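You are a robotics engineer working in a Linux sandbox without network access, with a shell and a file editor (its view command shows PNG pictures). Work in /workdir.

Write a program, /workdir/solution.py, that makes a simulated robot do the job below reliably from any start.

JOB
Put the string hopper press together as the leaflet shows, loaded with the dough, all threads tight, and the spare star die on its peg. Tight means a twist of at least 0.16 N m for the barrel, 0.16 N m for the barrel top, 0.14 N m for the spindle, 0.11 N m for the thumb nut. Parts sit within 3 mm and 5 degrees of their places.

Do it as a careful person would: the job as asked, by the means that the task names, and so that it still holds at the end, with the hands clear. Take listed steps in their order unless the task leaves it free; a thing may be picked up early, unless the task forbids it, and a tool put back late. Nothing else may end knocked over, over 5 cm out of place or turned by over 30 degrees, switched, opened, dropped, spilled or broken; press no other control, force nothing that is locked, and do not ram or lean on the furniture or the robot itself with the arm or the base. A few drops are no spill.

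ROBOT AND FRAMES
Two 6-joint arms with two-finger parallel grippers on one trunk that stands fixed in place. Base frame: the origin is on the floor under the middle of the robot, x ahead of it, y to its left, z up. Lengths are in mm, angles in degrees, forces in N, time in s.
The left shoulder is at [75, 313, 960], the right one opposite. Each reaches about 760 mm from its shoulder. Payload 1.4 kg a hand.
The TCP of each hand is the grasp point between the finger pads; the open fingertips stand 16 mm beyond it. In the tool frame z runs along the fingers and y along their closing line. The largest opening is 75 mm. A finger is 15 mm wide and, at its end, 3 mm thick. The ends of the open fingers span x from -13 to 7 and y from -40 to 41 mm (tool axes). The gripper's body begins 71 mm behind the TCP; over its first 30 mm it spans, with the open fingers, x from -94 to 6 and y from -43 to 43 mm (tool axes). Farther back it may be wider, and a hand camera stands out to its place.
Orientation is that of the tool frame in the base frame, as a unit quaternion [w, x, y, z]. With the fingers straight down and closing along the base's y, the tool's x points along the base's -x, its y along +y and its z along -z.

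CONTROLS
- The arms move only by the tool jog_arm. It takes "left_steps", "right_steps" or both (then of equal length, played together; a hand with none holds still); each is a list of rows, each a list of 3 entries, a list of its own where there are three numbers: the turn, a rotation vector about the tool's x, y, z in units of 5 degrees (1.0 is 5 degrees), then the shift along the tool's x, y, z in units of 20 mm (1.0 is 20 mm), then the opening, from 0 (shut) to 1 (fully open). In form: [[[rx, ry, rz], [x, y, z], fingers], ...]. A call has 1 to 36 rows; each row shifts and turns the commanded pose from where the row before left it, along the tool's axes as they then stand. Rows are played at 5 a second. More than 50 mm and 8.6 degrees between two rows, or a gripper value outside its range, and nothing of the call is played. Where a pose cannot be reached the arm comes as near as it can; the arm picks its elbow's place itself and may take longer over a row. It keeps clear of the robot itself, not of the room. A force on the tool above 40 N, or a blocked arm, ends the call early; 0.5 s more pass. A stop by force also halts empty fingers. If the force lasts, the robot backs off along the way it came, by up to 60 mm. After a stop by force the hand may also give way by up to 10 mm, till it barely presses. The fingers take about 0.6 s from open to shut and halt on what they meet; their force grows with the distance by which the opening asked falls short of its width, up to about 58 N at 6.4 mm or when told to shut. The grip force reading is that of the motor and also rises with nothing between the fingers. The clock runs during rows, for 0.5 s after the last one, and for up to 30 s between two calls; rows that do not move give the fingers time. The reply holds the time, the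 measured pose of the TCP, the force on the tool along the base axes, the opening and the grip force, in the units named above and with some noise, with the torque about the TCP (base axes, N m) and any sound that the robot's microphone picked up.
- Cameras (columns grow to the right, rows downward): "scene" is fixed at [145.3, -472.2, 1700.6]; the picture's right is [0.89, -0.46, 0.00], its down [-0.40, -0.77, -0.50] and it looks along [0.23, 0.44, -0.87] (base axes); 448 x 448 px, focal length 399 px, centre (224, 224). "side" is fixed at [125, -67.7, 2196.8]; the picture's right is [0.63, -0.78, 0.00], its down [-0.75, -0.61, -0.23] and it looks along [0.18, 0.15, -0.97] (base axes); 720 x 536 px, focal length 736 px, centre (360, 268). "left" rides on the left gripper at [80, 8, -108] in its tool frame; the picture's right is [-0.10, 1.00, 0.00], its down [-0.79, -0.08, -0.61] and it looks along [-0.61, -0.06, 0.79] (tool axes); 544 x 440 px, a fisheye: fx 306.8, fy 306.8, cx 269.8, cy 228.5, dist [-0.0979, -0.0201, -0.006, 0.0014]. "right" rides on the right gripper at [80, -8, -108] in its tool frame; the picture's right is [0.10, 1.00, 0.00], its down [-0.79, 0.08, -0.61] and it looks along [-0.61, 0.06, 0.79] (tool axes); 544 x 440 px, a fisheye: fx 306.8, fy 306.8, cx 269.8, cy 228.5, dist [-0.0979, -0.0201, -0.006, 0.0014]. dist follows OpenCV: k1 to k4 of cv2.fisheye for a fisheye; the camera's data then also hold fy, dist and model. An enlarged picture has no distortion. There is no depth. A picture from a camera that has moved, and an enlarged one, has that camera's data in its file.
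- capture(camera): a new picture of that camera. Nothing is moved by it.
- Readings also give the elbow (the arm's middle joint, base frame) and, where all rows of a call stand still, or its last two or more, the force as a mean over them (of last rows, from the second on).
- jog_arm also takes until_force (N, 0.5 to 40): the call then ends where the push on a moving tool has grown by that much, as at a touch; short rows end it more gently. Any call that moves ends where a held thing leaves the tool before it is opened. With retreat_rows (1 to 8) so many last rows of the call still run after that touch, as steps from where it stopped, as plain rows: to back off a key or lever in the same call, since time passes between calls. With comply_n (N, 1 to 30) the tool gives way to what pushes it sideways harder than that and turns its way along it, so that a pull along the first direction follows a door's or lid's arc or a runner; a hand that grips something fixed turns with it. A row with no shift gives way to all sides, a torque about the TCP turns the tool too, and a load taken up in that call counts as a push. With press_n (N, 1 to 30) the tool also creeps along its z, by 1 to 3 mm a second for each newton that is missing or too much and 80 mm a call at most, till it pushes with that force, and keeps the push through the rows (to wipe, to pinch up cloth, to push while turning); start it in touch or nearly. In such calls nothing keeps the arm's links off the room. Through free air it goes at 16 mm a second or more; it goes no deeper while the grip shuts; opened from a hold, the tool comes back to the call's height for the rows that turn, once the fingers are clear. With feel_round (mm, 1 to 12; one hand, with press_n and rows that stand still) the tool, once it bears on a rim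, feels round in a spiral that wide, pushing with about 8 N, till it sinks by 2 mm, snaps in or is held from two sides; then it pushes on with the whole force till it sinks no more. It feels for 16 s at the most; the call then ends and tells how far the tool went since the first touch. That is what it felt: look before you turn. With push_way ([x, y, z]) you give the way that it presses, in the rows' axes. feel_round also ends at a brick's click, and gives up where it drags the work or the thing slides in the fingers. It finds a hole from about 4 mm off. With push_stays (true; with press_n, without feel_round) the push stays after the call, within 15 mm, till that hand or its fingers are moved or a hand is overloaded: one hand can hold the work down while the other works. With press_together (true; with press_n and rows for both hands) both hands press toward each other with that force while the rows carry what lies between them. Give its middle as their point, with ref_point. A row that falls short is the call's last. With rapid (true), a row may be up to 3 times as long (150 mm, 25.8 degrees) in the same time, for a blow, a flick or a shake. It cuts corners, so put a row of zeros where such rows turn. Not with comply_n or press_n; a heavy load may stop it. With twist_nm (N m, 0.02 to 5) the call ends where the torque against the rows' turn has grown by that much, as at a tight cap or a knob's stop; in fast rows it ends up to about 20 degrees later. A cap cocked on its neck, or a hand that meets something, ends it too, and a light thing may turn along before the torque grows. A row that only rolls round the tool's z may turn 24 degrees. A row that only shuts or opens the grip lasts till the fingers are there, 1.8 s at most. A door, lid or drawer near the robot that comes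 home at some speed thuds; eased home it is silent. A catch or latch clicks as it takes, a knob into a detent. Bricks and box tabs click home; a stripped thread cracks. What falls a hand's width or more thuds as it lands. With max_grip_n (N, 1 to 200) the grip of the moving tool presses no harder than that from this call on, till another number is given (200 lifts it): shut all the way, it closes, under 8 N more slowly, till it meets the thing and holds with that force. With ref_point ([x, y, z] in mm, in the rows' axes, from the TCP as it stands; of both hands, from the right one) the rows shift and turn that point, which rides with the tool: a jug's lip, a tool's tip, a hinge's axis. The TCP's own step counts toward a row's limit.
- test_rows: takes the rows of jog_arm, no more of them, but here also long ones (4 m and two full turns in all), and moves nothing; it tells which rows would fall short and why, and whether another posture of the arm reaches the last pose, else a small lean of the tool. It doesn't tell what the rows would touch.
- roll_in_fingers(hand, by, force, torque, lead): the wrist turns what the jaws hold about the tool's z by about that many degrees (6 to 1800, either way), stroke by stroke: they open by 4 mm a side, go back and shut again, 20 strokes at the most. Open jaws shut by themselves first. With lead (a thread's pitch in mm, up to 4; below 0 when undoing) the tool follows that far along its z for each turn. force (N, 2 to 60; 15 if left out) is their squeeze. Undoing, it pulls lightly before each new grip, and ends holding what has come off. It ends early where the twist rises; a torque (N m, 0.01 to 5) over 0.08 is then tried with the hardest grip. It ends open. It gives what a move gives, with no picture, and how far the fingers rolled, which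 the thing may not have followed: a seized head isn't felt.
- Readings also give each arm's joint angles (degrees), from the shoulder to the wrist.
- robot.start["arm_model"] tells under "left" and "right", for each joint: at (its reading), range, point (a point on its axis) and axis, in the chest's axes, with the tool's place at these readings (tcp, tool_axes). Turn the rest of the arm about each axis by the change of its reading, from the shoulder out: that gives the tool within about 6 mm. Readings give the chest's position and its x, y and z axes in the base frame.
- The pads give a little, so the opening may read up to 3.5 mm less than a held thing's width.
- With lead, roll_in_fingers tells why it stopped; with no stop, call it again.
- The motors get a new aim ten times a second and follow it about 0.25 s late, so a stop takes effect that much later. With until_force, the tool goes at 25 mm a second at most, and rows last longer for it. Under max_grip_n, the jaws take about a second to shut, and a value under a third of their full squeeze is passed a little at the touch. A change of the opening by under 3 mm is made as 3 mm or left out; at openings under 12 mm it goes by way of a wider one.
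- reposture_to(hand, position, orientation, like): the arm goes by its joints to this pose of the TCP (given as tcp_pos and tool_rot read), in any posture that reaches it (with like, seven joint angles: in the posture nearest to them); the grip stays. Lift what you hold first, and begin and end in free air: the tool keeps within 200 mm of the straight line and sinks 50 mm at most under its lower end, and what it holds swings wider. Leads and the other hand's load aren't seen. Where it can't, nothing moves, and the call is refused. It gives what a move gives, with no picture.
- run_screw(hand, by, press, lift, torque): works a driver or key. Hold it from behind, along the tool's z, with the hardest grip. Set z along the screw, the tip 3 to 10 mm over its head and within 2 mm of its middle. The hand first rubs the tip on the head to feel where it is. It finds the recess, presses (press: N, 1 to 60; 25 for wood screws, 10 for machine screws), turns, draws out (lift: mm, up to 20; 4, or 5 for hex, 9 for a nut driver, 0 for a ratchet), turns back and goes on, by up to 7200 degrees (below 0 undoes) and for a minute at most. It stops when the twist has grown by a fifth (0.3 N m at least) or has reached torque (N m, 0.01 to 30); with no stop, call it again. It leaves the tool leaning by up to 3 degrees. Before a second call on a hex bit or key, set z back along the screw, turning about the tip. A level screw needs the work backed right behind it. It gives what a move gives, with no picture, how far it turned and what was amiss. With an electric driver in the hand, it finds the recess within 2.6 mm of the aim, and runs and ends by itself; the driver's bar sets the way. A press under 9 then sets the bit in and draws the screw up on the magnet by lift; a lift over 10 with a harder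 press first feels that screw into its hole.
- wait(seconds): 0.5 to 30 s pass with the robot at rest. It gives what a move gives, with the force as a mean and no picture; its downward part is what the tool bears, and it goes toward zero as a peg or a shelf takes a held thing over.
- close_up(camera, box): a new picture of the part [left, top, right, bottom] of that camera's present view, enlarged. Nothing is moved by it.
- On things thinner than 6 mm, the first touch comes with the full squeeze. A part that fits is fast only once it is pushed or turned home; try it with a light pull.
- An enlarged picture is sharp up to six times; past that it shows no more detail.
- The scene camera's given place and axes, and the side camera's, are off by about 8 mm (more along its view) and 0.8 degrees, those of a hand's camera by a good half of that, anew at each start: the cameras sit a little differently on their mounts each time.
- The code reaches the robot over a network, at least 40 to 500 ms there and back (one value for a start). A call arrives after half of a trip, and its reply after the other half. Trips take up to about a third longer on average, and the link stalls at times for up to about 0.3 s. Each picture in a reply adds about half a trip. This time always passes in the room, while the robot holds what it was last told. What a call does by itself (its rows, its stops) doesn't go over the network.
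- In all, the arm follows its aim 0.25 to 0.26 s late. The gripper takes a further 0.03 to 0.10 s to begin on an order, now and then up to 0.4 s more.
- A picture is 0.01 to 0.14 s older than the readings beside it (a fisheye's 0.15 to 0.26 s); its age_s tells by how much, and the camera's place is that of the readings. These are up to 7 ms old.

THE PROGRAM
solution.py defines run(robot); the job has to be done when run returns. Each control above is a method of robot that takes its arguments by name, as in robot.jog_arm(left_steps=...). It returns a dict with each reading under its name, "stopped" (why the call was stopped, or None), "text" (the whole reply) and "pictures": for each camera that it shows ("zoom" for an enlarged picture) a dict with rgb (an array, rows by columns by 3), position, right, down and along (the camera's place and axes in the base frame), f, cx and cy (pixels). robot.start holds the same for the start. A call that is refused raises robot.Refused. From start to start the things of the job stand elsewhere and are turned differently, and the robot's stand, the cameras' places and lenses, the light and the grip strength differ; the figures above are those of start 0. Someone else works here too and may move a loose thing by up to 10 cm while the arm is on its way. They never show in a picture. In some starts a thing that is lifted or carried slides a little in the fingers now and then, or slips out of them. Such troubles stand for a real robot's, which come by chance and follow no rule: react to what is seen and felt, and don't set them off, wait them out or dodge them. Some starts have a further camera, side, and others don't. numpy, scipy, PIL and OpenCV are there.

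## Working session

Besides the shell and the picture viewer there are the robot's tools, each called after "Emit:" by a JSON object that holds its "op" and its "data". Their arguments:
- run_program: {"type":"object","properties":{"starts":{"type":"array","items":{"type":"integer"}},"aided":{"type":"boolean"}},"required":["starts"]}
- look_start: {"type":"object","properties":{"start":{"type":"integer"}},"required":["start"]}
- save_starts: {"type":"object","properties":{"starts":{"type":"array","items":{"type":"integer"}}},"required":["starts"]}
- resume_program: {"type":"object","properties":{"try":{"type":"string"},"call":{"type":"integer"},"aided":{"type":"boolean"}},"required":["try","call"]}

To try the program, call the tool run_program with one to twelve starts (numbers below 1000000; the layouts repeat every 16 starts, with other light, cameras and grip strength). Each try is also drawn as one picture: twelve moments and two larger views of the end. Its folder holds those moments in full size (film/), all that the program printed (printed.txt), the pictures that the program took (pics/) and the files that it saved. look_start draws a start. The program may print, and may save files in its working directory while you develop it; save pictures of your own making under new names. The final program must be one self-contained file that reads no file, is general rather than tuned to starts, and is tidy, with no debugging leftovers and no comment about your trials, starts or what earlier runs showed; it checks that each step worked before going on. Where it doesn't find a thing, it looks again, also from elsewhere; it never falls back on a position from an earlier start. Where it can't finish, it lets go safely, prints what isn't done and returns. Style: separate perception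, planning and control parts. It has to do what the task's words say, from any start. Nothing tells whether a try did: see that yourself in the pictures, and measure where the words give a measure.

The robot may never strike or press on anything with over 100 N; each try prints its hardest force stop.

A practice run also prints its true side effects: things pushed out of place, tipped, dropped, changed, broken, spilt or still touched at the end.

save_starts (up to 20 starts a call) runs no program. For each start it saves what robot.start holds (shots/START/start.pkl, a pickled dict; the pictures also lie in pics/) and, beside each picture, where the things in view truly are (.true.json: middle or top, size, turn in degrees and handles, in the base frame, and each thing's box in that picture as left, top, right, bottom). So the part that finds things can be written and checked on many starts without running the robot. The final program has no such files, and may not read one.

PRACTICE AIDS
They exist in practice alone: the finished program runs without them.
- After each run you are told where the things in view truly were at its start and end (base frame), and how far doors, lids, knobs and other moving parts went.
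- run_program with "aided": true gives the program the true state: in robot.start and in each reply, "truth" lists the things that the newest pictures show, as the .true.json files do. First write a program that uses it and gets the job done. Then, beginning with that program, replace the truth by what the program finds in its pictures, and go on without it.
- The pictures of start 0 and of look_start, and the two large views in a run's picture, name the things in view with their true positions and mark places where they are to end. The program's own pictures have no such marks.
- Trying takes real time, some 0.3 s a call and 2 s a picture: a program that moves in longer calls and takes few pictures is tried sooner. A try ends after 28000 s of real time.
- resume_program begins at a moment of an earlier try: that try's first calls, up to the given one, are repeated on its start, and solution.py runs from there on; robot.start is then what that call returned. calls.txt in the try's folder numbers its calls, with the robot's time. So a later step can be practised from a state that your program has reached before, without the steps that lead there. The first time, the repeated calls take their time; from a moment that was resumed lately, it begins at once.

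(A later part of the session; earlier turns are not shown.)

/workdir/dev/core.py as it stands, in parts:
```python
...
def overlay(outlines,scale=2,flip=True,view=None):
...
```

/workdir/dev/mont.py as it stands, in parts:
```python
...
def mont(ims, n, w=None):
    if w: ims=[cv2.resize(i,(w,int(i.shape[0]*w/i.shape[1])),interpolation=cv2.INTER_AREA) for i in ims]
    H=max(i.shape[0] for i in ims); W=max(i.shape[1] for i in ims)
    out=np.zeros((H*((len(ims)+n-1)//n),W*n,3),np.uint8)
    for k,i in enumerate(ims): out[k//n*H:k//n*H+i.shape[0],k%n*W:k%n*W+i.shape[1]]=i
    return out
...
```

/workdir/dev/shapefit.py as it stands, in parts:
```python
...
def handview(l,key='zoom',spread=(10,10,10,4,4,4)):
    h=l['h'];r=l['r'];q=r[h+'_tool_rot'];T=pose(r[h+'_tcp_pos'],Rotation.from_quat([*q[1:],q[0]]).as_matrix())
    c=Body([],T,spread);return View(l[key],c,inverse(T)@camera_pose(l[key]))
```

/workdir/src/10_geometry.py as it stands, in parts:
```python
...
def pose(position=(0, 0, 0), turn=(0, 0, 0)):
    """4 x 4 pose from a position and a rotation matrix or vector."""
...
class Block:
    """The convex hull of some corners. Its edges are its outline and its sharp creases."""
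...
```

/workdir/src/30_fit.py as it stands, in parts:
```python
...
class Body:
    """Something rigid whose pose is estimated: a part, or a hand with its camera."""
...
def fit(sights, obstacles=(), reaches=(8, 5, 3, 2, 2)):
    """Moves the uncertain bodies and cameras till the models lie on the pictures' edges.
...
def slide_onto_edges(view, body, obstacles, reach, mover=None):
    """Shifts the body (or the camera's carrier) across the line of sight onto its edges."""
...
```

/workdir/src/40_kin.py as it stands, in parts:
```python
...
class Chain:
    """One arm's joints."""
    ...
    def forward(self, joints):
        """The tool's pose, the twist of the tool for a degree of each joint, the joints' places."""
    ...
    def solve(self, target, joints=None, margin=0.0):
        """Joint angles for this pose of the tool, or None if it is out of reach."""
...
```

```bash
cd /workdir && cat dev/core.py dev/lib0.py dev/shapefit.py dev/s2.py dev/k2.py dev/e7.py dev/mont.py
```

```text
import glob,os,sys,pickle,json,time
_d=os.path.dirname(os.path.abspath(__file__))
for _f in sorted(glob.glob(_d+'/../src/*.py')): exec(compile(open(_f).read(),_f,'exec'))
np.set_printoptions(precision=2,suppress=True,linewidth=170)
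from mont import mont
def overlay(outlines,scale=2,flip=True,view=None):
    v=view or outlines[0].view
    im=cv2.resize(v.rgb[...,::-1],None,fx=scale,fy=scale,interpolation=cv2.INTER_CUBIC)
    for o in outlines:
        if o.view is not v or len(o)<1: continue
        _,px,n=o.place();way,w=o.offsets(3)
        for p,a,b in zip(px,way,w):
            cv2.circle(im,tuple(np.round(((p+0.5)*scale-0.5)*16).astype(int)),int(16*0.9),(255,255,0) if b>0 and abs(a)<1.2 else (255,0,255),-1,cv2.LINE_AA,4)
    return im[::-1,::-1].copy() if flip else im
import numpy as np, cv2, pickle, time
from scipy.spatial.transform import Rotation as Rot
np.set_printoptions(precision=2,suppress=True,linewidth=170)
def quatR(q): return Rot.from_quat([q[1],q[2],q[3],q[0]]).as_matrix()
def rv(v): return Rot.from_rotvec(v,degrees=True).as_matrix()
def logR(R): return Rot.from_matrix(R).as_rotvec(degrees=True)
DOWN=np.diag([-1.,1,-1])
def toolR(yaw,tilt=0): return rv([0,0,yaw])@rv([0,-tilt,0])@DOWN
class Arm:
    def __init__(s,robot,h):
        s.robot=robot;s.h=h;s.take(robot.start);s.cp=s.p.copy();s.cR=s.R.copy();s.open=min(1,s.gap/75)
        s.base=np.array([60,300 if h=='left' else -300.])
    def take(s,r):
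        s.r=r;h=s.h;s.p=np.array(r[h+'_tcp_pos']);s.R=quatR(r[h+'_tool_rot']);s.f=np.array(r[h+'_contact_force']);s.m=np.array(r[h+'_moment']);s.gap=r[h+'_finger_gap'];s.q=np.array(r[h+'_joint angles'])[[0,1,3,4,5,6]];s.gf=r[h+'_grip_force']
    def az(s,p): return np.degrees(np.arctan2(p[1]-s.base[1],p[0]-s.base[0]))
    def go(s,p=None,R=None,open=None,step=25,rstep=8,tail=1,quiet=False,**kw):
        p=s.cp if p is None else np.array(p,float);R=s.cR if R is None else R
        if open is not None:s.open=open
        w=logR(s.cR.T@R);n=int(max(1,np.ceil(np.linalg.norm(p-s.cp)/step),np.ceil(np.linalg.norm(w)/rstep)))
        rows=[];Rc=s.cR;d=(p-s.cp)/n
        for i in range(n):
            rows.append([(w/n/5).tolist(),(Rc.T@d/20).tolist(),s.open]);Rc=Rc@rv(w/n)
        rows+=[[[0,0,0],[0,0,0],s.open]]*tail
        for i in range(0,len(rows),36):
            r=s.robot.jog_arm(**{s.h+'_steps':rows[i:i+36]},**kw)
        s.take(r);s.cp=p;s.cR=R
        if not quiet:s.show()
        return r
    def show(s,tag=''):
        r=s.r;print(tag,s.h[0],'t',r['clock'],'p',s.p,'dp',s.p-s.cp,'dR',logR(s.R@s.cR.T),'q',s.q,'f',s.f,'m',s.m,'gap',s.gap,s.gf,r['stopped'] or '')
def truth(r): return {t['name']:t for t in r['truth']}
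def camR(p): return np.array([p['right'],p['down'],p['along']],float).T
def proj(p,X):
    c=(np.atleast_2d(X)-p['position'])@camR(p)
    if p.get('model')=='fisheye':
        r=np.hypot(c[:,0],c[:,1]);th=np.arctan2(r,c[:,2]);k=p['dist']
        d=th*(1+k[0]*th**2+k[1]*th**4+k[2]*th**6+k[3]*th**8)/np.maximum(r,1e-9)
        return np.c_[c[:,0]*d*p['f']+p['cx'],c[:,1]*d*p['f']+p['cy']]
    return np.c_[c[:,0]/c[:,2]*p['f']+p['cx'],c[:,1]/c[:,2]*p['f']+p['cy']]
def zoomat(robot,cam,pic,X,rad):
    u=proj(pic,X)[0];s=rad/np.linalg.norm(np.array(X)-pic['position'])*pic['f']
    H,W=pic['rgb'].shape[:2]
    return robot.close_up(camera=cam,box=[int(max(0,u[0]-s)),int(max(0,u[1]-s)),int(min(W,u[0]+s)),int(min(H,u[1]+s))])['pictures']['zoom']
def play(A,frames,**kw):
    rows=[];c=pose(A.cp,A.cR)
    for f in frames:
        d=inverse(c)@f;rows.append([(rotation_vector(d)/5).tolist(),(d[:3,3]/20).tolist(),A.open]);c=f
    A.take(A.robot.jog_arm(**{A.h+'_steps':rows},**kw));A.cp=c[:3,3];A.cR=c[:3,:3]
from core import *
from scipy.optimize import least_squares
def shapefit(make,params,free,views,body,reaches=(6,4,3,2,2),obst=lambda v:[],verbose=True,sig=1.0):
    """alternate pose fits with a joint Gauss-Newton on shape parameters; each view has its own carrier"""
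    p0=dict(params)
    for reach in reaches:
        body.shapes=make(params)
        n=len(free);N=n+6*len(views);H=np.zeros((N,N));g=np.zeros(N);outs=[]
        for i,k in enumerate(free):H[i,i]+=sig**-2;g[i]+=(p0[k]-params[k])/sig**2
        for vi,v in enumerate(views):
            o=fit([(v,body)],obst(v),(reach,reach))[0];outs.append(o)
            pts,px,nr=o.place();way,w=o.offsets(reach)
            grad=np.stack([((v.project(pts+0.05*a)-px)*nr).sum(1) for a in np.eye(3)],1)/0.05
            J=np.zeros((len(pts),N));s=slice(n+6*vi,n+6*vi+6);J[:,s]=-twist_rates(pts,grad,v.carrier.position)
            eye=apply(inverse(body.pose),v.eye);step=max(5/v.scale(body.position),0.5)
            def allpts(P):
                return np.vstack([sh.edges(eye,step)[0] for sh in make(P)])
            from scipy.spatial import cKDTree
            for i,k in enumerate(free):
                P=dict(params);P[k]+=1e-4;B=allpts(P);d,j=cKDTree(B).query(o.points)
                dv=(B[j]-o.points)/1e-4*(d<1e-3)[:,None];J[:,i]=((dv@body.pose[:3,:3].T)*grad).sum(1)
            wt=w/(1+(3*way/reach)**2)**2/1.2**2
            H+=J.T@(J*wt[:,None]);g+=J.T@(way*wt)
            W=information(v.carrier.spread);H[s,s]+=W;g[s]+=W@difference(v.carrier.prior,v.carrier.pose)
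        d=np.linalg.solve(H,g);C=np.linalg.inv(H)
        for i,k in enumerate(free):params[k]+=d[i]
        for vi,v in enumerate(views):v.carrier.pose=nudged(v.carrier.pose,d[n+6*vi:n+6*vi+6])
    body.shapes=make(params)
    if verbose:
        print(' '.join(f'{k}={params[k]:.2f}({C[i,i]**.5:.2f})' for i,k in enumerate(free)))
        print('  support',np.array([o.support(1.2) for o in outs]))
    return [Outline(v,body,obst(v)) for v in views]
def handview(l,key='zoom',spread=(10,10,10,4,4,4)):
    h=l['h'];r=l['r'];q=r[h+'_tool_rot'];T=pose(r[h+'_tcp_pos'],Rotation.from_quat([*q[1:],q[0]]).as_matrix())
    c=Body([],T,spread);return View(l[key],c,inverse(T)@camera_pose(l[key]))
from shapefit import *
from meas import axial,L
def G(P): return type('o',(),P)
def star(ro,ri,a,z): return [heading(a+30*i)*(ri if i%2 else ro)+UP*z for i in range(12)]
M={}
def brass(P):
    g=G(P);return [Turned([(0,0),(g.r-g.c,0),(g.r,g.c),(g.r,g.h-g.c),(g.r-g.c,g.h),(0,g.h)])]
M['brass']=brass,dict(r=23.5,h=3,c=0.5),['h','c'],(444,320,734,-93),(8,9)
def stardie(P):
    g=G(P);return [Turned([(0,0),(g.r,0),(g.r,g.h),(0,g.h)]),Lines(star(g.ro,g.ri,g.a,g.h))]
M['star']=stardie,dict(r=23.5,h=3,ro=7,ri=3.2,a=0),['h','ro','ri','a'],(449,424,734,-93),(10,11)
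def dough(P):
    g=G(P);return [Turned([(0,0),(g.r-g.b,0),(g.r,g.b),(g.r,g.h-g.c),(g.r-g.c2,g.h),(0,g.h)])]
M['dough']=dough,dict(r=20.5,h=54,c=2.5,c2=2.2,b=2),['r','c','c2','b'],(569,418,724,0),(12,13)
def top(P):
    g=G(P);return [Turned([(27,0),(g.r,0),(g.r,g.z1),(g.r2,g.z2),(g.br,g.z2),(g.br,g.h),(g.hc,g.h),(g.hr,g.hz),(g.hr,18),(27,18)])]
M['top']=top,dict(r=30.5,z1=21,r2=27,z2=24,br=10,h=36,hc=6.3,hr=5,hz=35),['z1','r2','z2','br','h','hc','hr','hz'],(590,335,724,0),(14,15)
def barrel(P):
    g=G(P);return [Turned([(27.5,0),(g.r,0),(g.r,g.z1),(g.w,g.z2),(g.w,g.z3),(g.t1,g.h),(g.t2,g.h),(g.i,g.z4),(g.i,12),(27.5,12)])]
M['barrel']=barrel,dict(r=31,z1=15,w=26,z2=19,z3=81,t1=25,h=82,t2=23,i=22.2,z4=81),['r','z1','w','z2','z3','t1','t2','i','z4'],(556,-93,724,0),(16,17)
def spindle(P):
    g=G(P);return [Turned([(0,22),(g.r,22),(g.r,g.c0),(g.cr,g.c0),(g.cr,g.c1),(g.sr,g.c1),(g.sr,g.sz),(g.tr,90),(0,90)],plain=(1,)),Block(slab(0,0,g.c1,g.w,g.w,0)+slab(0,0,g.sq,g.w,g.w,0)),Turned([(g.hi,0),(g.ho,0),(g.ho,g.hz),(g.hi,g.hz)])]
M['spindle']=spindle,dict(r=4.8,c0=58,cr=11.7,c1=70,sr=3,sz=88.5,tr=2,w=9,sq=78,hi=6,ho=11,hz=22),['r','c0','cr','c1','sr','sz','tr','w','sq','hi','ho','hz'],(569,-197,724,-83),(18,19,20,21)
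def piston(P):
    g=G(P);return [Turned([(0,0),(g.r,0),(g.r,g.z),(g.k,g.z),(g.k,g.h),(0,g.h)])]
M['piston']=piston,dict(r=21.5,z=7,k=7.5,h=24),['z','k','h'],(403,-112,724,0),(24,25)
def nut(P):
    g=G(P);return [Turned([(0,0),(g.r,0),(g.r,g.z0),(g.r2,g.z0+.3),(g.r2,g.z),(g.k,24),(0,24)],plain=(3,))]
M['nut']=nut,dict(r=11,r2=10.8,z0=11,z=19.5,k=6),['r','r2','z0','z','k'],(416,-216,724,0),(26,27)
def handle(P):
    g=G(P);sh=[]
    for s in (-1,1):
        x=s*(62+g.x0)/2;l=62-g.x0;c=g.c
        sh.append(Block(slab(x,0,0,l-2*c,g.w-2*c,1,2)+slab(x,0,c,l,g.w,c+1,2)+slab(x,0,15-c,l,g.w,c+1,2)+slab(x,0,15,l-2*c,g.w-2*c,1,2),crease=89))
        sh.append(Block(slab(s*(g.x0+g.hx/2)/2,0,g.b0,g.x0-g.hx/2,g.bw,0)+slab(s*(g.x0+g.hx/2)/2,0,g.b1,g.x0-g.hx/2,g.bw,0)))
    sh+=[Block(slab(0,0,g.h0,g.hx,g.hy,0)+slab(0,0,g.h1,g.hx,g.hy,0)),Lines(slab(0,0,g.h1,g.hole,g.hole,0))]
    return sh
M['handle']=handle,dict(x0=20,w=18,c=2,hx=22,hy=22,h0=3,h1=12,b0=4,b1=11,bw=14,hole=10),['x0','w','c','hx','hy','h0','h1','b0','b1','bw','hole'],(483,-152,724,-83),(22,23)
if __name__=='__main__':
    ims=[]
    for name in sys.argv[1:]:
        make,P,free,at,idx=M[name]
        b=Body(make(P),upright(*at));V=[handview(L[i],spread=(10,10,10,1.5,1.5,1.5)) for i in idx]
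        for v,i in zip(V,idx):
            if L[i]['h']=='left': v.carrier.expect(nudged(v.carrier.pose,np.array([2,6,-1,2,1,2.3])),v.carrier.spread)
            else: v.carrier.spread=(10,10,10,3,3,3)
            slide_onto_edges(v,b,[],130,v.carrier);fit([(v,b)],reaches=(24,16,16,10,10,6,4))
        print(name);outs=shapefit(make,P,free,V,b,(14,10,10,8,6,6,4,4,3,3,2,2,2),sig=1.5)
        for v in V: print('   ',difference(v.carrier.pose,v.carrier.prior))
        ims+=[overlay([o],1.3)[70:-70,70:-70] for o in outs[-2:]]
    cv2.imwrite('dev/m2.png',mont(ims,4))
from core import *
out=pickle.load(open('dev/k1.pkl','rb'))
for run,(D,st) in out.items():
  for h in ('left','right'):
    ch=Chain(st['arm_model'][h],pose(st['chest position']))
    E=[d for d in D if d['h']==h and d['sup']>0.8]
    rows=[];Y=[];FR=[];qprev=None
    for d in E:
        q0=np.array(d['r'][h+'_joint angles'])[ch.used];q=ch.solve(d['read'],q0);qc=ch.solve(d['cmd'],q0)
        T,J,P=ch.forward(q);e=difference(d['true'],d['read'])
        # gravity torque basis: point masses on forearm and hand
        ax=J[3:].T
        def tq(c,upto): return np.array([np.dot(ax[j],np.cross(c-P[j],-UP)) if j<upto else 0 for j in range(6)])/100
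        th=tq(apply(T,[-40,0,-130]),6);tw=tq(P[3],3);te=tq(P[2],2)
        rows.append(dict(q=q,qc=qc,J=J,T=T,e=e,th=th,tw=tw,te=te,cov=d['cov'],dq=np.linalg.solve(J,e)));FR.append(qc-q)
    print(run,h,'err mean',np.mean([r['e'] for r in rows],0),'sd',np.std([r['e'] for r in rows],0),'meas sd',np.mean([np.diag(r['cov'])**.5 for r in rows],0))
    print('  joint err mean',np.mean([r['dq'] for r in rows],0),'sd',np.std([r['dq'] for r in rows],0),' lag abs p50/p90/max',np.percentile(np.abs(FR),50,0),np.percentile(np.abs(FR),90,0),np.mean(FR,0))
    def basis(r,kinds):
        J=r['J'];T=r['T'];B=[]
        if 'off' in kinds:B.append(J)
        if 'mount' in kinds:B.append(np.kron(np.eye(2),T[:3,:3]))
        if 'base' in kinds:B.append(np.block([[np.eye(3),np.radians(np.cross(np.eye(3),T[:3,3]-[520,80,720]).T)],[np.zeros((3,3)),np.eye(3)]])[:,[0,1,5]])
        if 'tiltb' in kinds:B.append(np.block([[np.eye(3),np.radians(np.cross(np.eye(3),T[:3,3]-ch.base-UP*919).T)],[np.zeros((3,3)),np.eye(3)]])[:,[2,3,4]])
        if 'sag' in kinds:B+=[(J*r['th'])[:,1:],(J*r['tw'])[:,1:3]]
        if 'sgn' in kinds:B+=[(J*np.tanh(r['th']*10))[:,3:]]
        if 'lag' in kinds:B.append(J*(r['qc']-r['q']))
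        if 'scale' in kinds:B.append(J*(r['q']-[0,35,85,50,90,0])/50)
        return np.hstack(B)
    W=np.array([1,1,1,4,4,4.])
    for kinds in (['off','base'],['off','mount','base'],['off','mount','base','sag'],['off','mount','base','sag','sgn'],['off','mount','base','sag','sgn','lag'],['off','mount','base','sag','sgn','scale'],['off','mount','base','sag','sgn','tiltb']):
        A=np.vstack([basis(r,kinds)*W[:,None] for r in rows]);y=np.hstack([r['e']*W for r in rows])
        x=np.linalg.solve(A.T@A+0.01*np.eye(A.shape[1]),A.T@y);res=(y-A@x).reshape(-1,6)/W
        print('  ',kinds[-1].ljust(6),res.std(0),x if kinds[-1] in('sag','sgn') else x[-6:])
def run(robot):
    arms={h:Arm(robot,h) for h in ('left','right')};F=[];L=arms['left'];Rr=arms['right']
    R=lambda A:{k:v for k,v in A.r.items() if k!='truth'}
    for h,A in arms.items(): A.go([300,420 if h=='left' else -420,980],toolR(0,10),quiet=True,step=40)
    for h,A in arms.items():
        sg=1 if h=='left' else -1
        for op in (1,.55,.2,0):
            A.go([340,80 if h=='left' else 20,860],toolR(-40*sg,-5),open=op,quiet=True,step=40,tail=4)
            z=robot.close_up(camera=h,box=[160,130,360,300] if op>.5 else [205,170,315,270])['pictures']['zoom'];F.append(dict(zoom=z,r=R(A),h=h,of=h))
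        A.go([300,420*sg,980],toolR(0,10),open=1,quiet=True,step=40)
    if robot.start['left_tcp_pos'][0]>300:
      Rr.go([320,-140,925],toolR(45,58),quiet=True,step=40,tail=2)
      for yaw,op in ((-45,.4),(-10,.4),(20,.4),(45,.4),(65,.4),(-80,.4),(-115,.4),(-145,.4)):
        L.go([400,-30,880],toolR(yaw,0),open=op,quiet=True,step=40,tail=4)
        pic=robot.capture(camera='right')['pictures']['right']
        z=zoomat(robot,'right',pic,L.p+[0,0,20],60);F.append(dict(zoom=z,r=R(L),h='right',of='left'))
    pickle.dump(F,open('log.pkl','wb'))
import cv2, numpy as np, sys
def mont(ims, n, w=None):
    if w: ims=[cv2.resize(i,(w,int(i.shape[0]*w/i.shape[1])),interpolation=cv2.INTER_AREA) for i in ims]
    H=max(i.shape[0] for i in ims); W=max(i.shape[1] for i in ims)
    out=np.zeros((H*((len(ims)+n-1)//n),W*n,3),np.uint8)
    for k,i in enumerate(ims): out[k//n*H:k//n*H+i.shape[0],k%n*W:k%n*W+i.shape[1]]=i
    return out
if __name__=='__main__':
    out=sys.argv[1]; n=int(sys.argv[2]); w=int(sys.argv[3])
    ims=[]
    for f in sys.argv[4:]:
        im=cv2.imread(f)
        if w: im=cv2.resize(im,(w,int(im.shape[0]*w/im.shape[1])),interpolation=cv2.INTER_AREA if w<im.shape[1] else cv2.INTER_CUBIC)
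        cv2.putText(im,f.split('/')[-1][:-4],(3,14),0,0.45,(0,255,255),1); ims.append(im)
    cv2.imwrite(out,mont(ims,n))
```

View /workdir/start0/pics/000_scene.png

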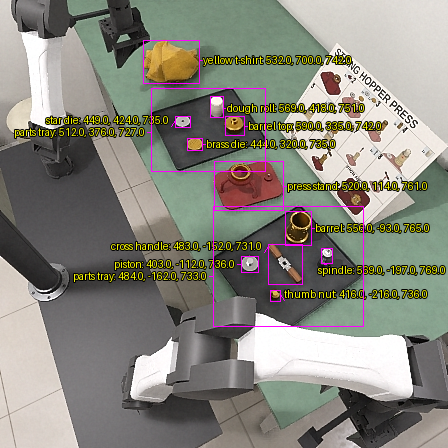

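View /workdir/dev/leaf.png

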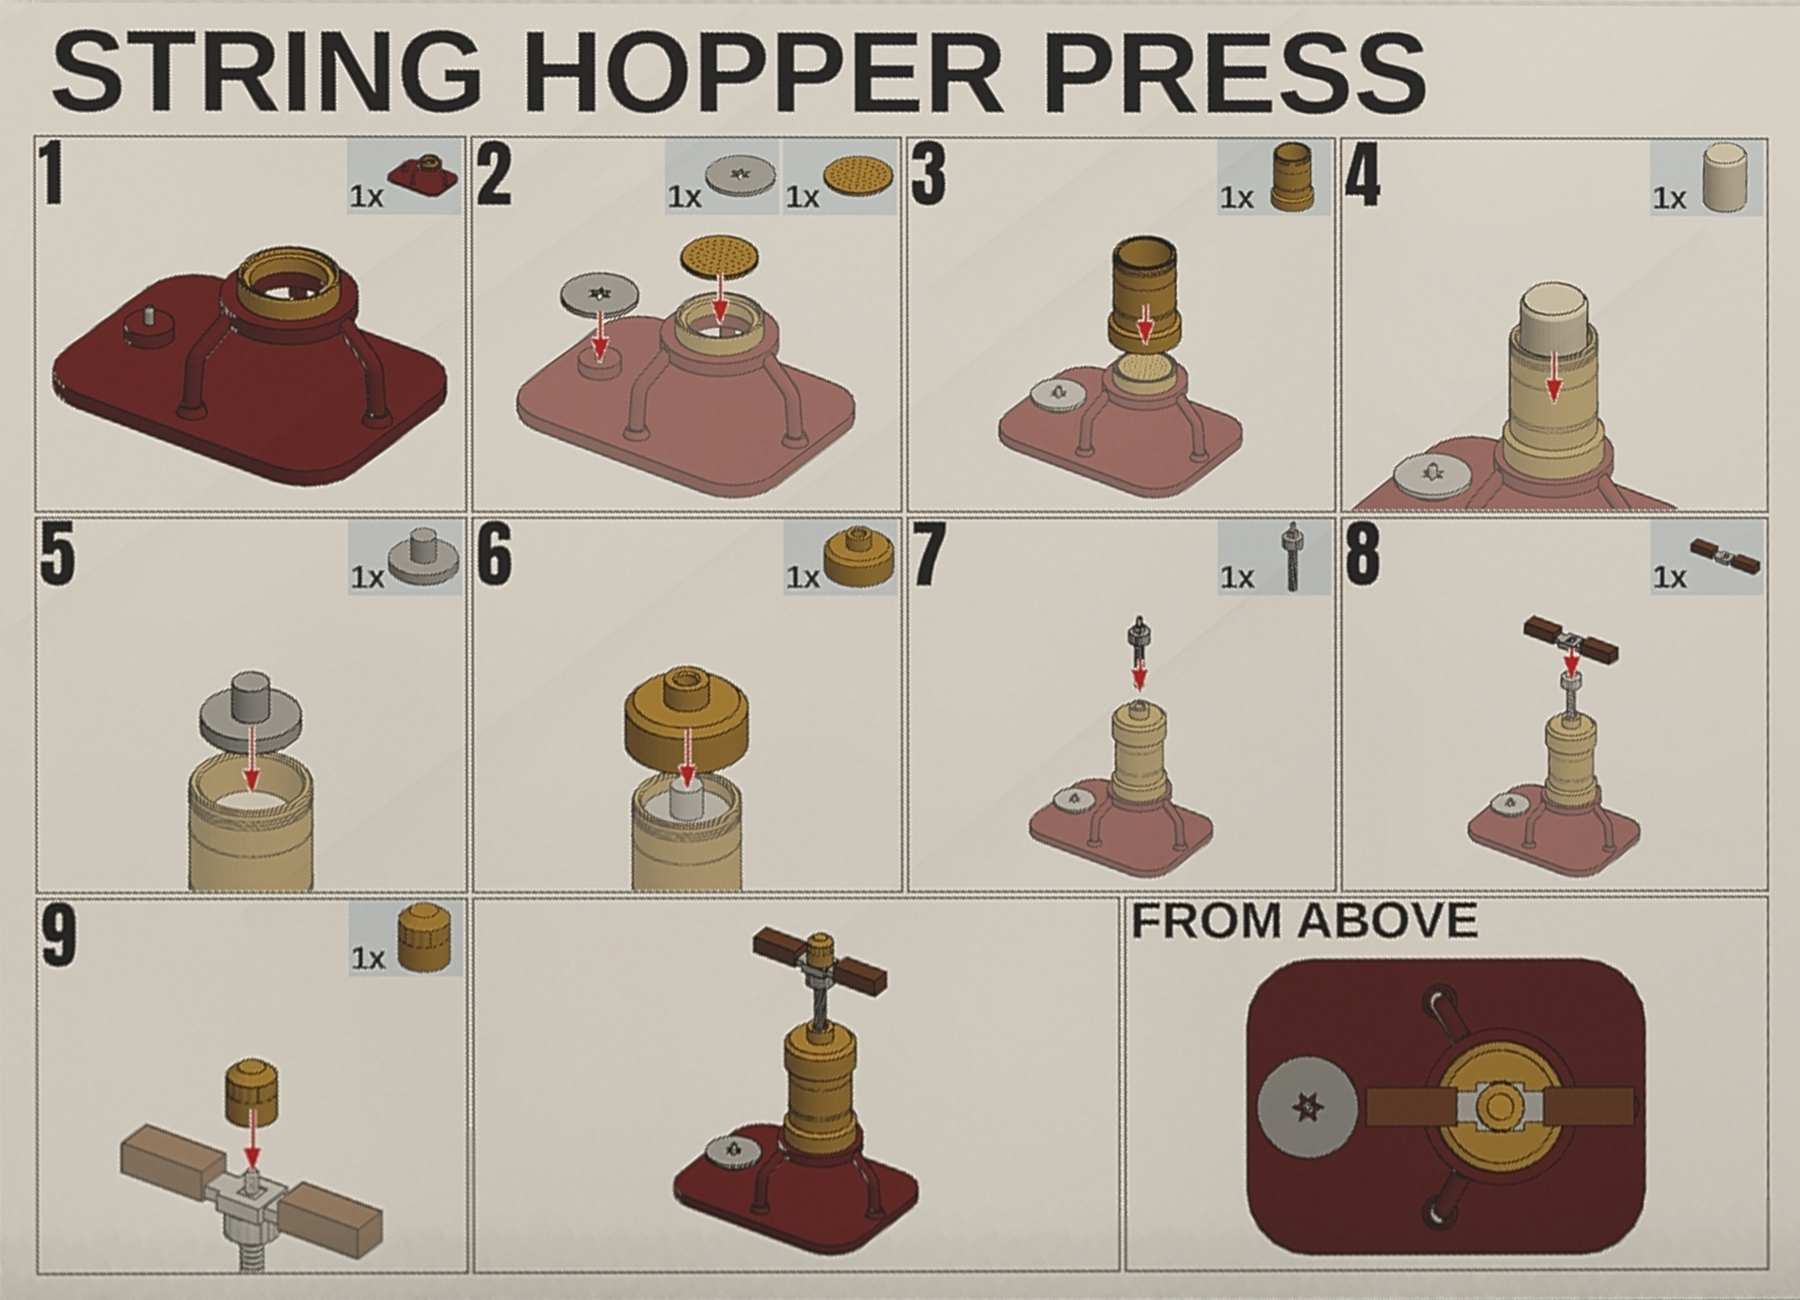

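```bash
cd /workdir && cat > dev/t.py <<'E'
from shapefit import *
L=pickle.load(open('runs/010_start0/log.pkl','rb'))
ims=[l['zoom']['rgb'][::-1,::-1,::-1].copy() for l in L]
cv2.imwrite('dev/m.png',mont(ims,4,400))
for l in L: print(l['h'],l['of'],l['r'][l['of']+'_finger_gap'],l['zoom']['f'])
E
python3 dev/t.py
```

```text
left left 75.1 753.6
left left 41.0 753.6
left left 14.9 1470.5
left left 0.0 1470.5
right right 75.1 753.6
right right 41.0 753.6
right right 14.9 1470.5
right right 0.0 1470.5
right left 29.5 1147.1
right left 29.5 1112.8
right left 29.5 1116.1
right left 29.5 1109.5
right left 29.5 1115.0
right left 29.5 1128.6
right left 29.5 1125.2
right left 29.5 1133.1
```

View /workdir/dev/m.png

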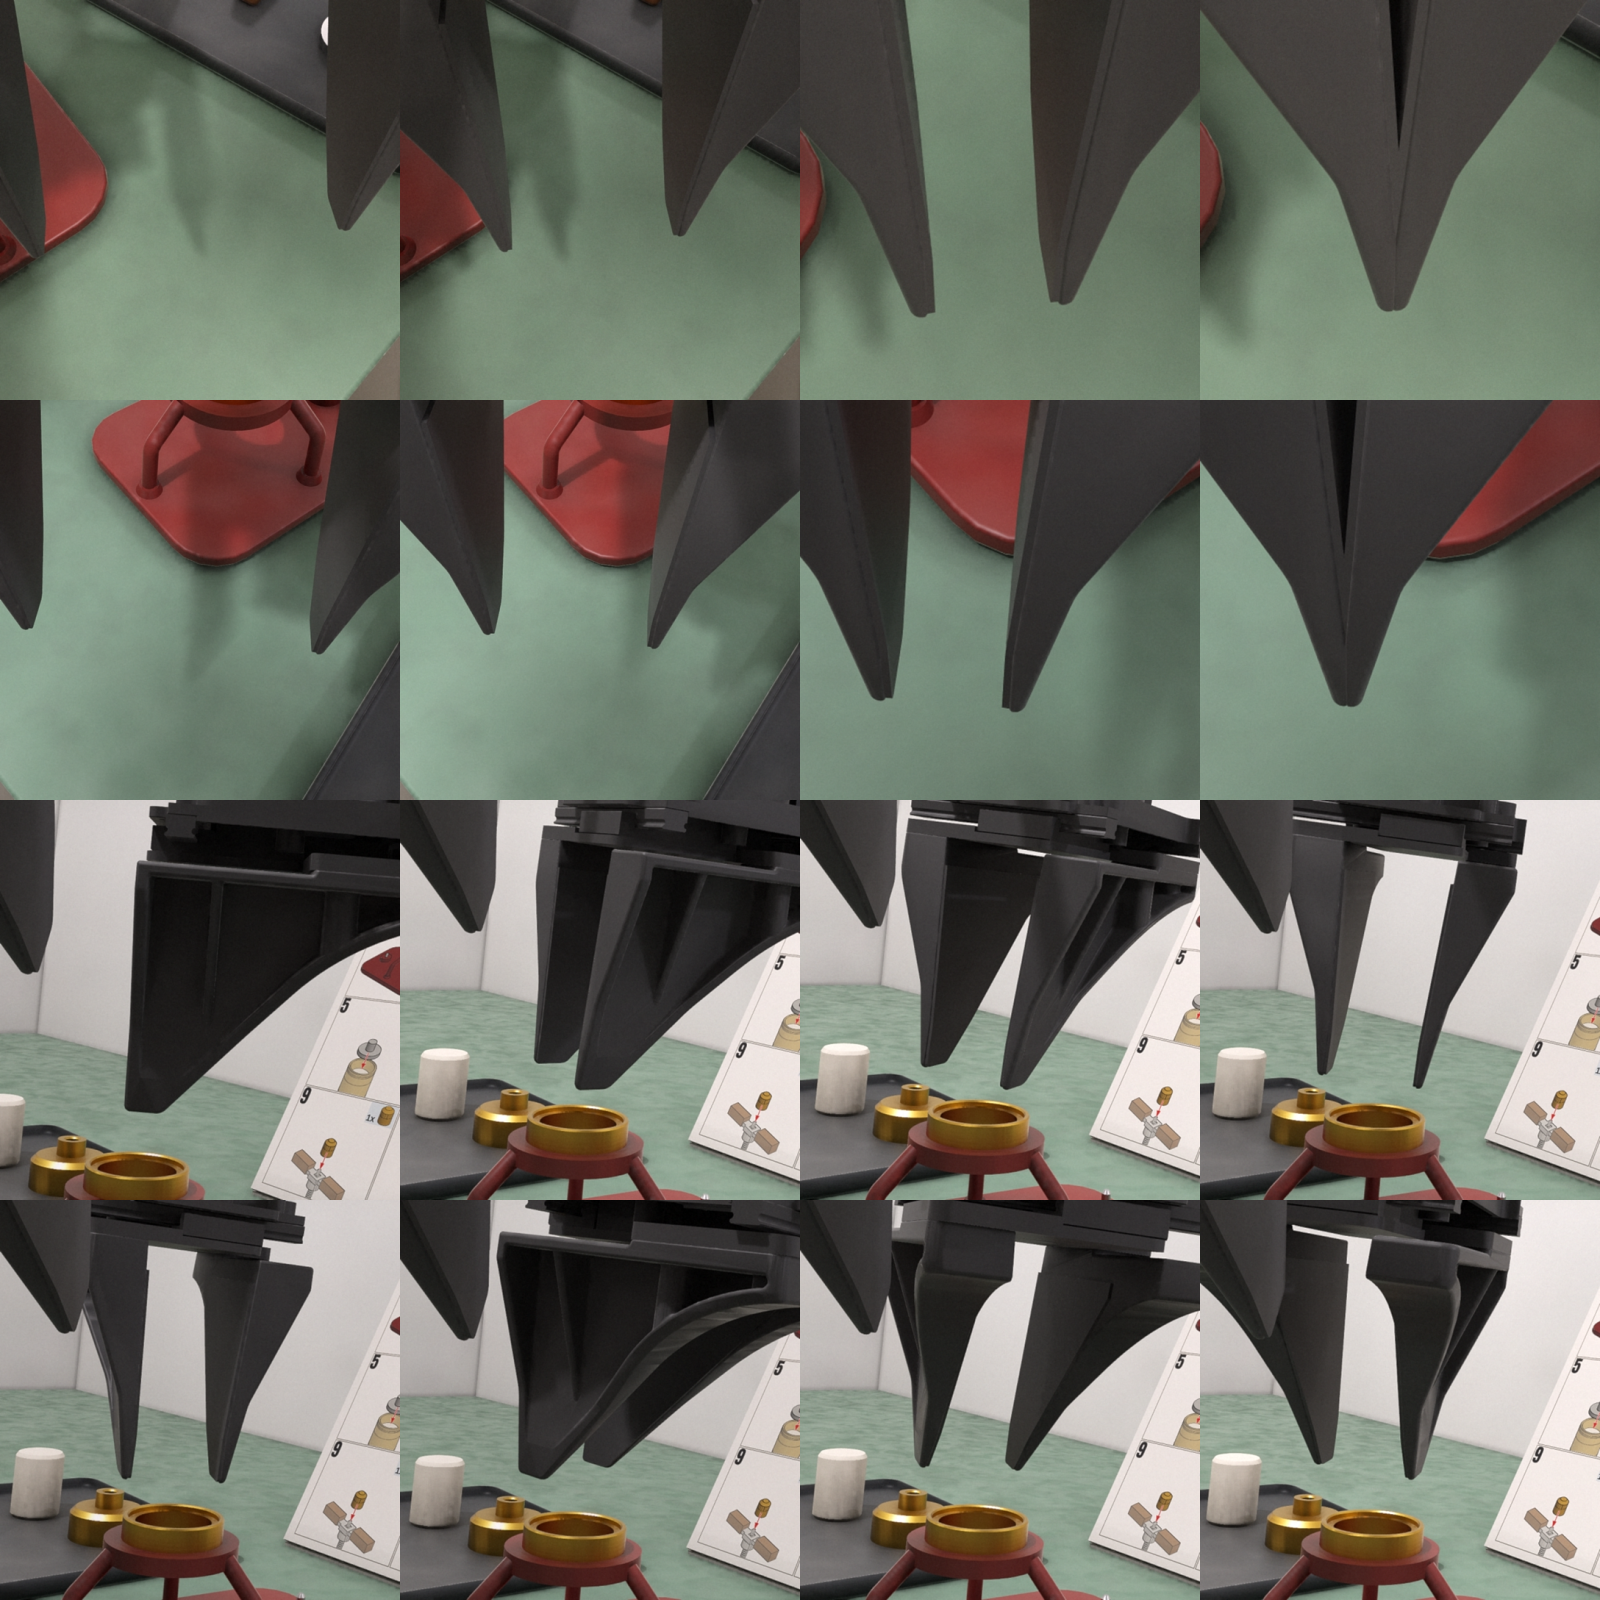

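```bash
cd /workdir && cat > dev/k3.py <<'E'
from core import *
out=pickle.load(open('dev/k1.pkl','rb'))
for run,(D,st) in out.items():
  for h in ('left','right'):
    ch=Chain(st['arm_model'][h],pose(st['chest position']))
    A=[];B=[];C=[]
    for d in D:
        if d['h']!=h: continue
        r=d['r'];q0=np.array(r[h+'_joint angles'])[ch.used];q=ch.solve(d['read'],q0);qc=ch.solve(d['cmd'],q0)
        T,J,P=ch.forward(q);f=np.array(r.get(h+'_mean force',r[h+'_contact_force']));m=np.array(r[h+'_moment'])
        tau=np.degrees(J[:3].T@f)/1000+J[3:].T@m
        A.append(qc-q);B.append(tau);C.append(q-q0)
    A=np.array(A);B=np.array(B);print(run,h,len(A),'q-q0',np.std(C,0))
    for j in range(6):
        k,b=np.polyfit(B[:,j],A[:,j],1);print('  j',j+1,'deg/Nm %.2f off %.2f res %.3f sd %.2f'%(k,b,np.std(A[:,j]-k*B[:,j]-b),A[:,j].std()))
print(r['text'])
E
python3 dev/k3.py
```

```text
006_start0 left 36 q-q0 [0.04 0.07 0.11 0.09 0.06 0.05]
  j 1 deg/Nm -0.26 off -0.00 res 0.179 sd 0.21
  j 2 deg/Nm 0.76 off 0.06 res 0.417 sd 0.74
  j 3 deg/Nm -0.27 off -0.14 res 0.286 sd 0.63
  j 4 deg/Nm 0.21 off -0.12 res 0.451 sd 0.55
  j 5 deg/Nm -0.08 off 0.17 res 0.475 sd 0.47
  j 6 deg/Nm -1.19 off 0.15 res 0.412 sd 0.46
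006_start0 right 36 q-q0 [0.03 0.05 0.09 0.09 0.06 0.05]
  j 1 deg/Nm -0.30 off -0.04 res 0.198 sd 0.26
  j 2 deg/Nm 0.54 off 0.04 res 0.747 sd 0.92
  j 3 deg/Nm -0.25 off -0.19 res 0.409 sd 0.67
  j 4 deg/Nm 0.18 off 0.02 res 0.406 sd 0.52
  j 5 deg/Nm 0.63 off -0.02 res 0.422 sd 0.44
  j 6 deg/Nm -1.25 off 0.09 res 0.268 sd 0.36
006_start2 left 36 q-q0 [0.04 0.07 0.12 0.09 0.05 0.07]
  j 1 deg/Nm -0.28 off -0.05 res 0.191 sd 0.24
  j 2 deg/Nm 0.64 off -0.01 res 0.517 sd 0.74
  j 3 deg/Nm -0.28 off -0.06 res 0.553 sd 0.77
  j 4 deg/Nm 0.22 off 0.01 res 0.583 sd 0.67
  j 5 deg/Nm 0.52 off -0.04 res 0.425 sd 0.43
  j 6 deg/Nm -1.15 off 0.02 res 0.331 sd 0.42
006_start2 right 36 q-q0 [0.03 0.06 0.08 0.1  0.06 0.07]
  j 1 deg/Nm -0.22 off -0.05 res 0.247 sd 0.28
  j 2 deg/Nm 0.66 off -0.16 res 0.584 sd 0.88
  j 3 deg/Nm -0.25 off -0.19 res 0.520 sd 0.78
  j 4 deg/Nm 0.20 off 0.25 res 0.506 sd 0.62
  j 5 deg/Nm 0.93 off -0.13 res 0.463 sd 0.48
  j 6 deg/Nm -0.92 off -0.14 res 0.422 sd 0.47
clock: 155.5
left_tcp_pos: [300.2, 417.5, 980.0]
left_tool_rot: [0.091, 0.0, 0.996, 0.0]
left_contact_force: [-0.8, -0.9, -0.5]
left_mean force: [-0.84, -0.8, -0.78]
left_moment: [-0.01, -0.01, 0.0]
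left_finger_gap: 75.0
left_grip_force: 0.0
left_joint angles: [-24.9, -1.1, 0.0, 104.7, 66.9, 85.6, -24.5]
left_elbow: [74.0, 306.0, 1223.8]
right_tcp_pos: [436.1, 18.7, 888.7]
right_tool_rot: [0.215, -0.62, 0.739, 0.15]
right_contact_force: [-6.5, -4.9, -1.0]
right_mean force: [-7.86, -6.41, -0.92]
right_moment: [0.09, -0.03, 0.07]
right_finger_gap: 75.0
right_grip_force: 0.0
right_joint angles: [37.4, 35.9, 0.0, 79.8, 39.2, 72.0, -38.6]
right_elbow: [199.2, -194.0, 1174.0]
right joints allow a turn about the tool's z of: [160.0, -80.0]
chest position: [-0.2, 0.2, 959.9]
chest axes: [[1.0, 0.0, 0.0], [0.0, 1.0, 0.0], [0.0, 0.0, 1.0]]
```

```bash
cd /workdir && cat > dev/f1.py <<'E'
from shapefit import *
def G(P): return type('o',(),P)
def fingers(P,gap):
    g=G(P);out=[]
    def section(z,x0,x1,yi,t,s,tb=None): return [(x1,s*(gap/2+yi),z),(x0,s*(gap/2+yi),z),(x1,s*(gap/2+yi+t),z),(x0,s*(gap/2+yi+(t if tb is None else tb)),z)]
    for s in (-1,1):
        yi=lambda z:g.y0+g.ys*(16-z)/70
        xf=lambda z:g.x1+g.xs*(16-z)/70
        a=section(g.zt,g.x0,xf(16),yi(16),g.t0,s);b=section(g.zk,g.xk,xf(g.zk),yi(g.zk),g.tk,s)
        c=section(-28,g.xm,xf(-28),yi(-28),g.tm,s,g.tmb)
        d=section(-52,g.xm,xf(-52),yi(-52),g.tm+(g.tm-g.tk)*24/(28+g.zk),s,g.tmb)
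        out+=[Block(a+b,crease=170),Block(b+c+d,crease=170)]
    return out
P=dict(zt=16,x0=-4,x1=6,xs=0,y0=0,ys=0.5,t0=2.5,zk=-8,xk=-22,tk=6.5,xm=-42,tm=14,tmb=12)
if __name__=='__main__':
    L=pickle.load(open('runs/010_start0/log.pkl','rb'))
    ims=[]
    for l in L:
        v=handview(l,spread=(4,4,4,.5,.5,.5));of=l['of'];r=l['r'];q=r[of+'_tool_rot'];T=pose(r[of+'_tcp_pos'],Rotation.from_quat([*q[1:],q[0]]).as_matrix())
        b=Body(fingers(P,r[of+'_finger_gap']),T)
        if l['h']!=of: v.carrier.spread=(20,20,20,4,4,4)
        slide_onto_edges(v,b,[],50 if l['h']==of else 140,v.carrier)
        o=fit([(v,b)],reaches=(20,14,10,6,4))
        ims.append(overlay(o,1))
    cv2.imwrite('dev/m.png',mont(ims,4,400))
E
python3 dev/f1.py
```

```text
(no output)
```

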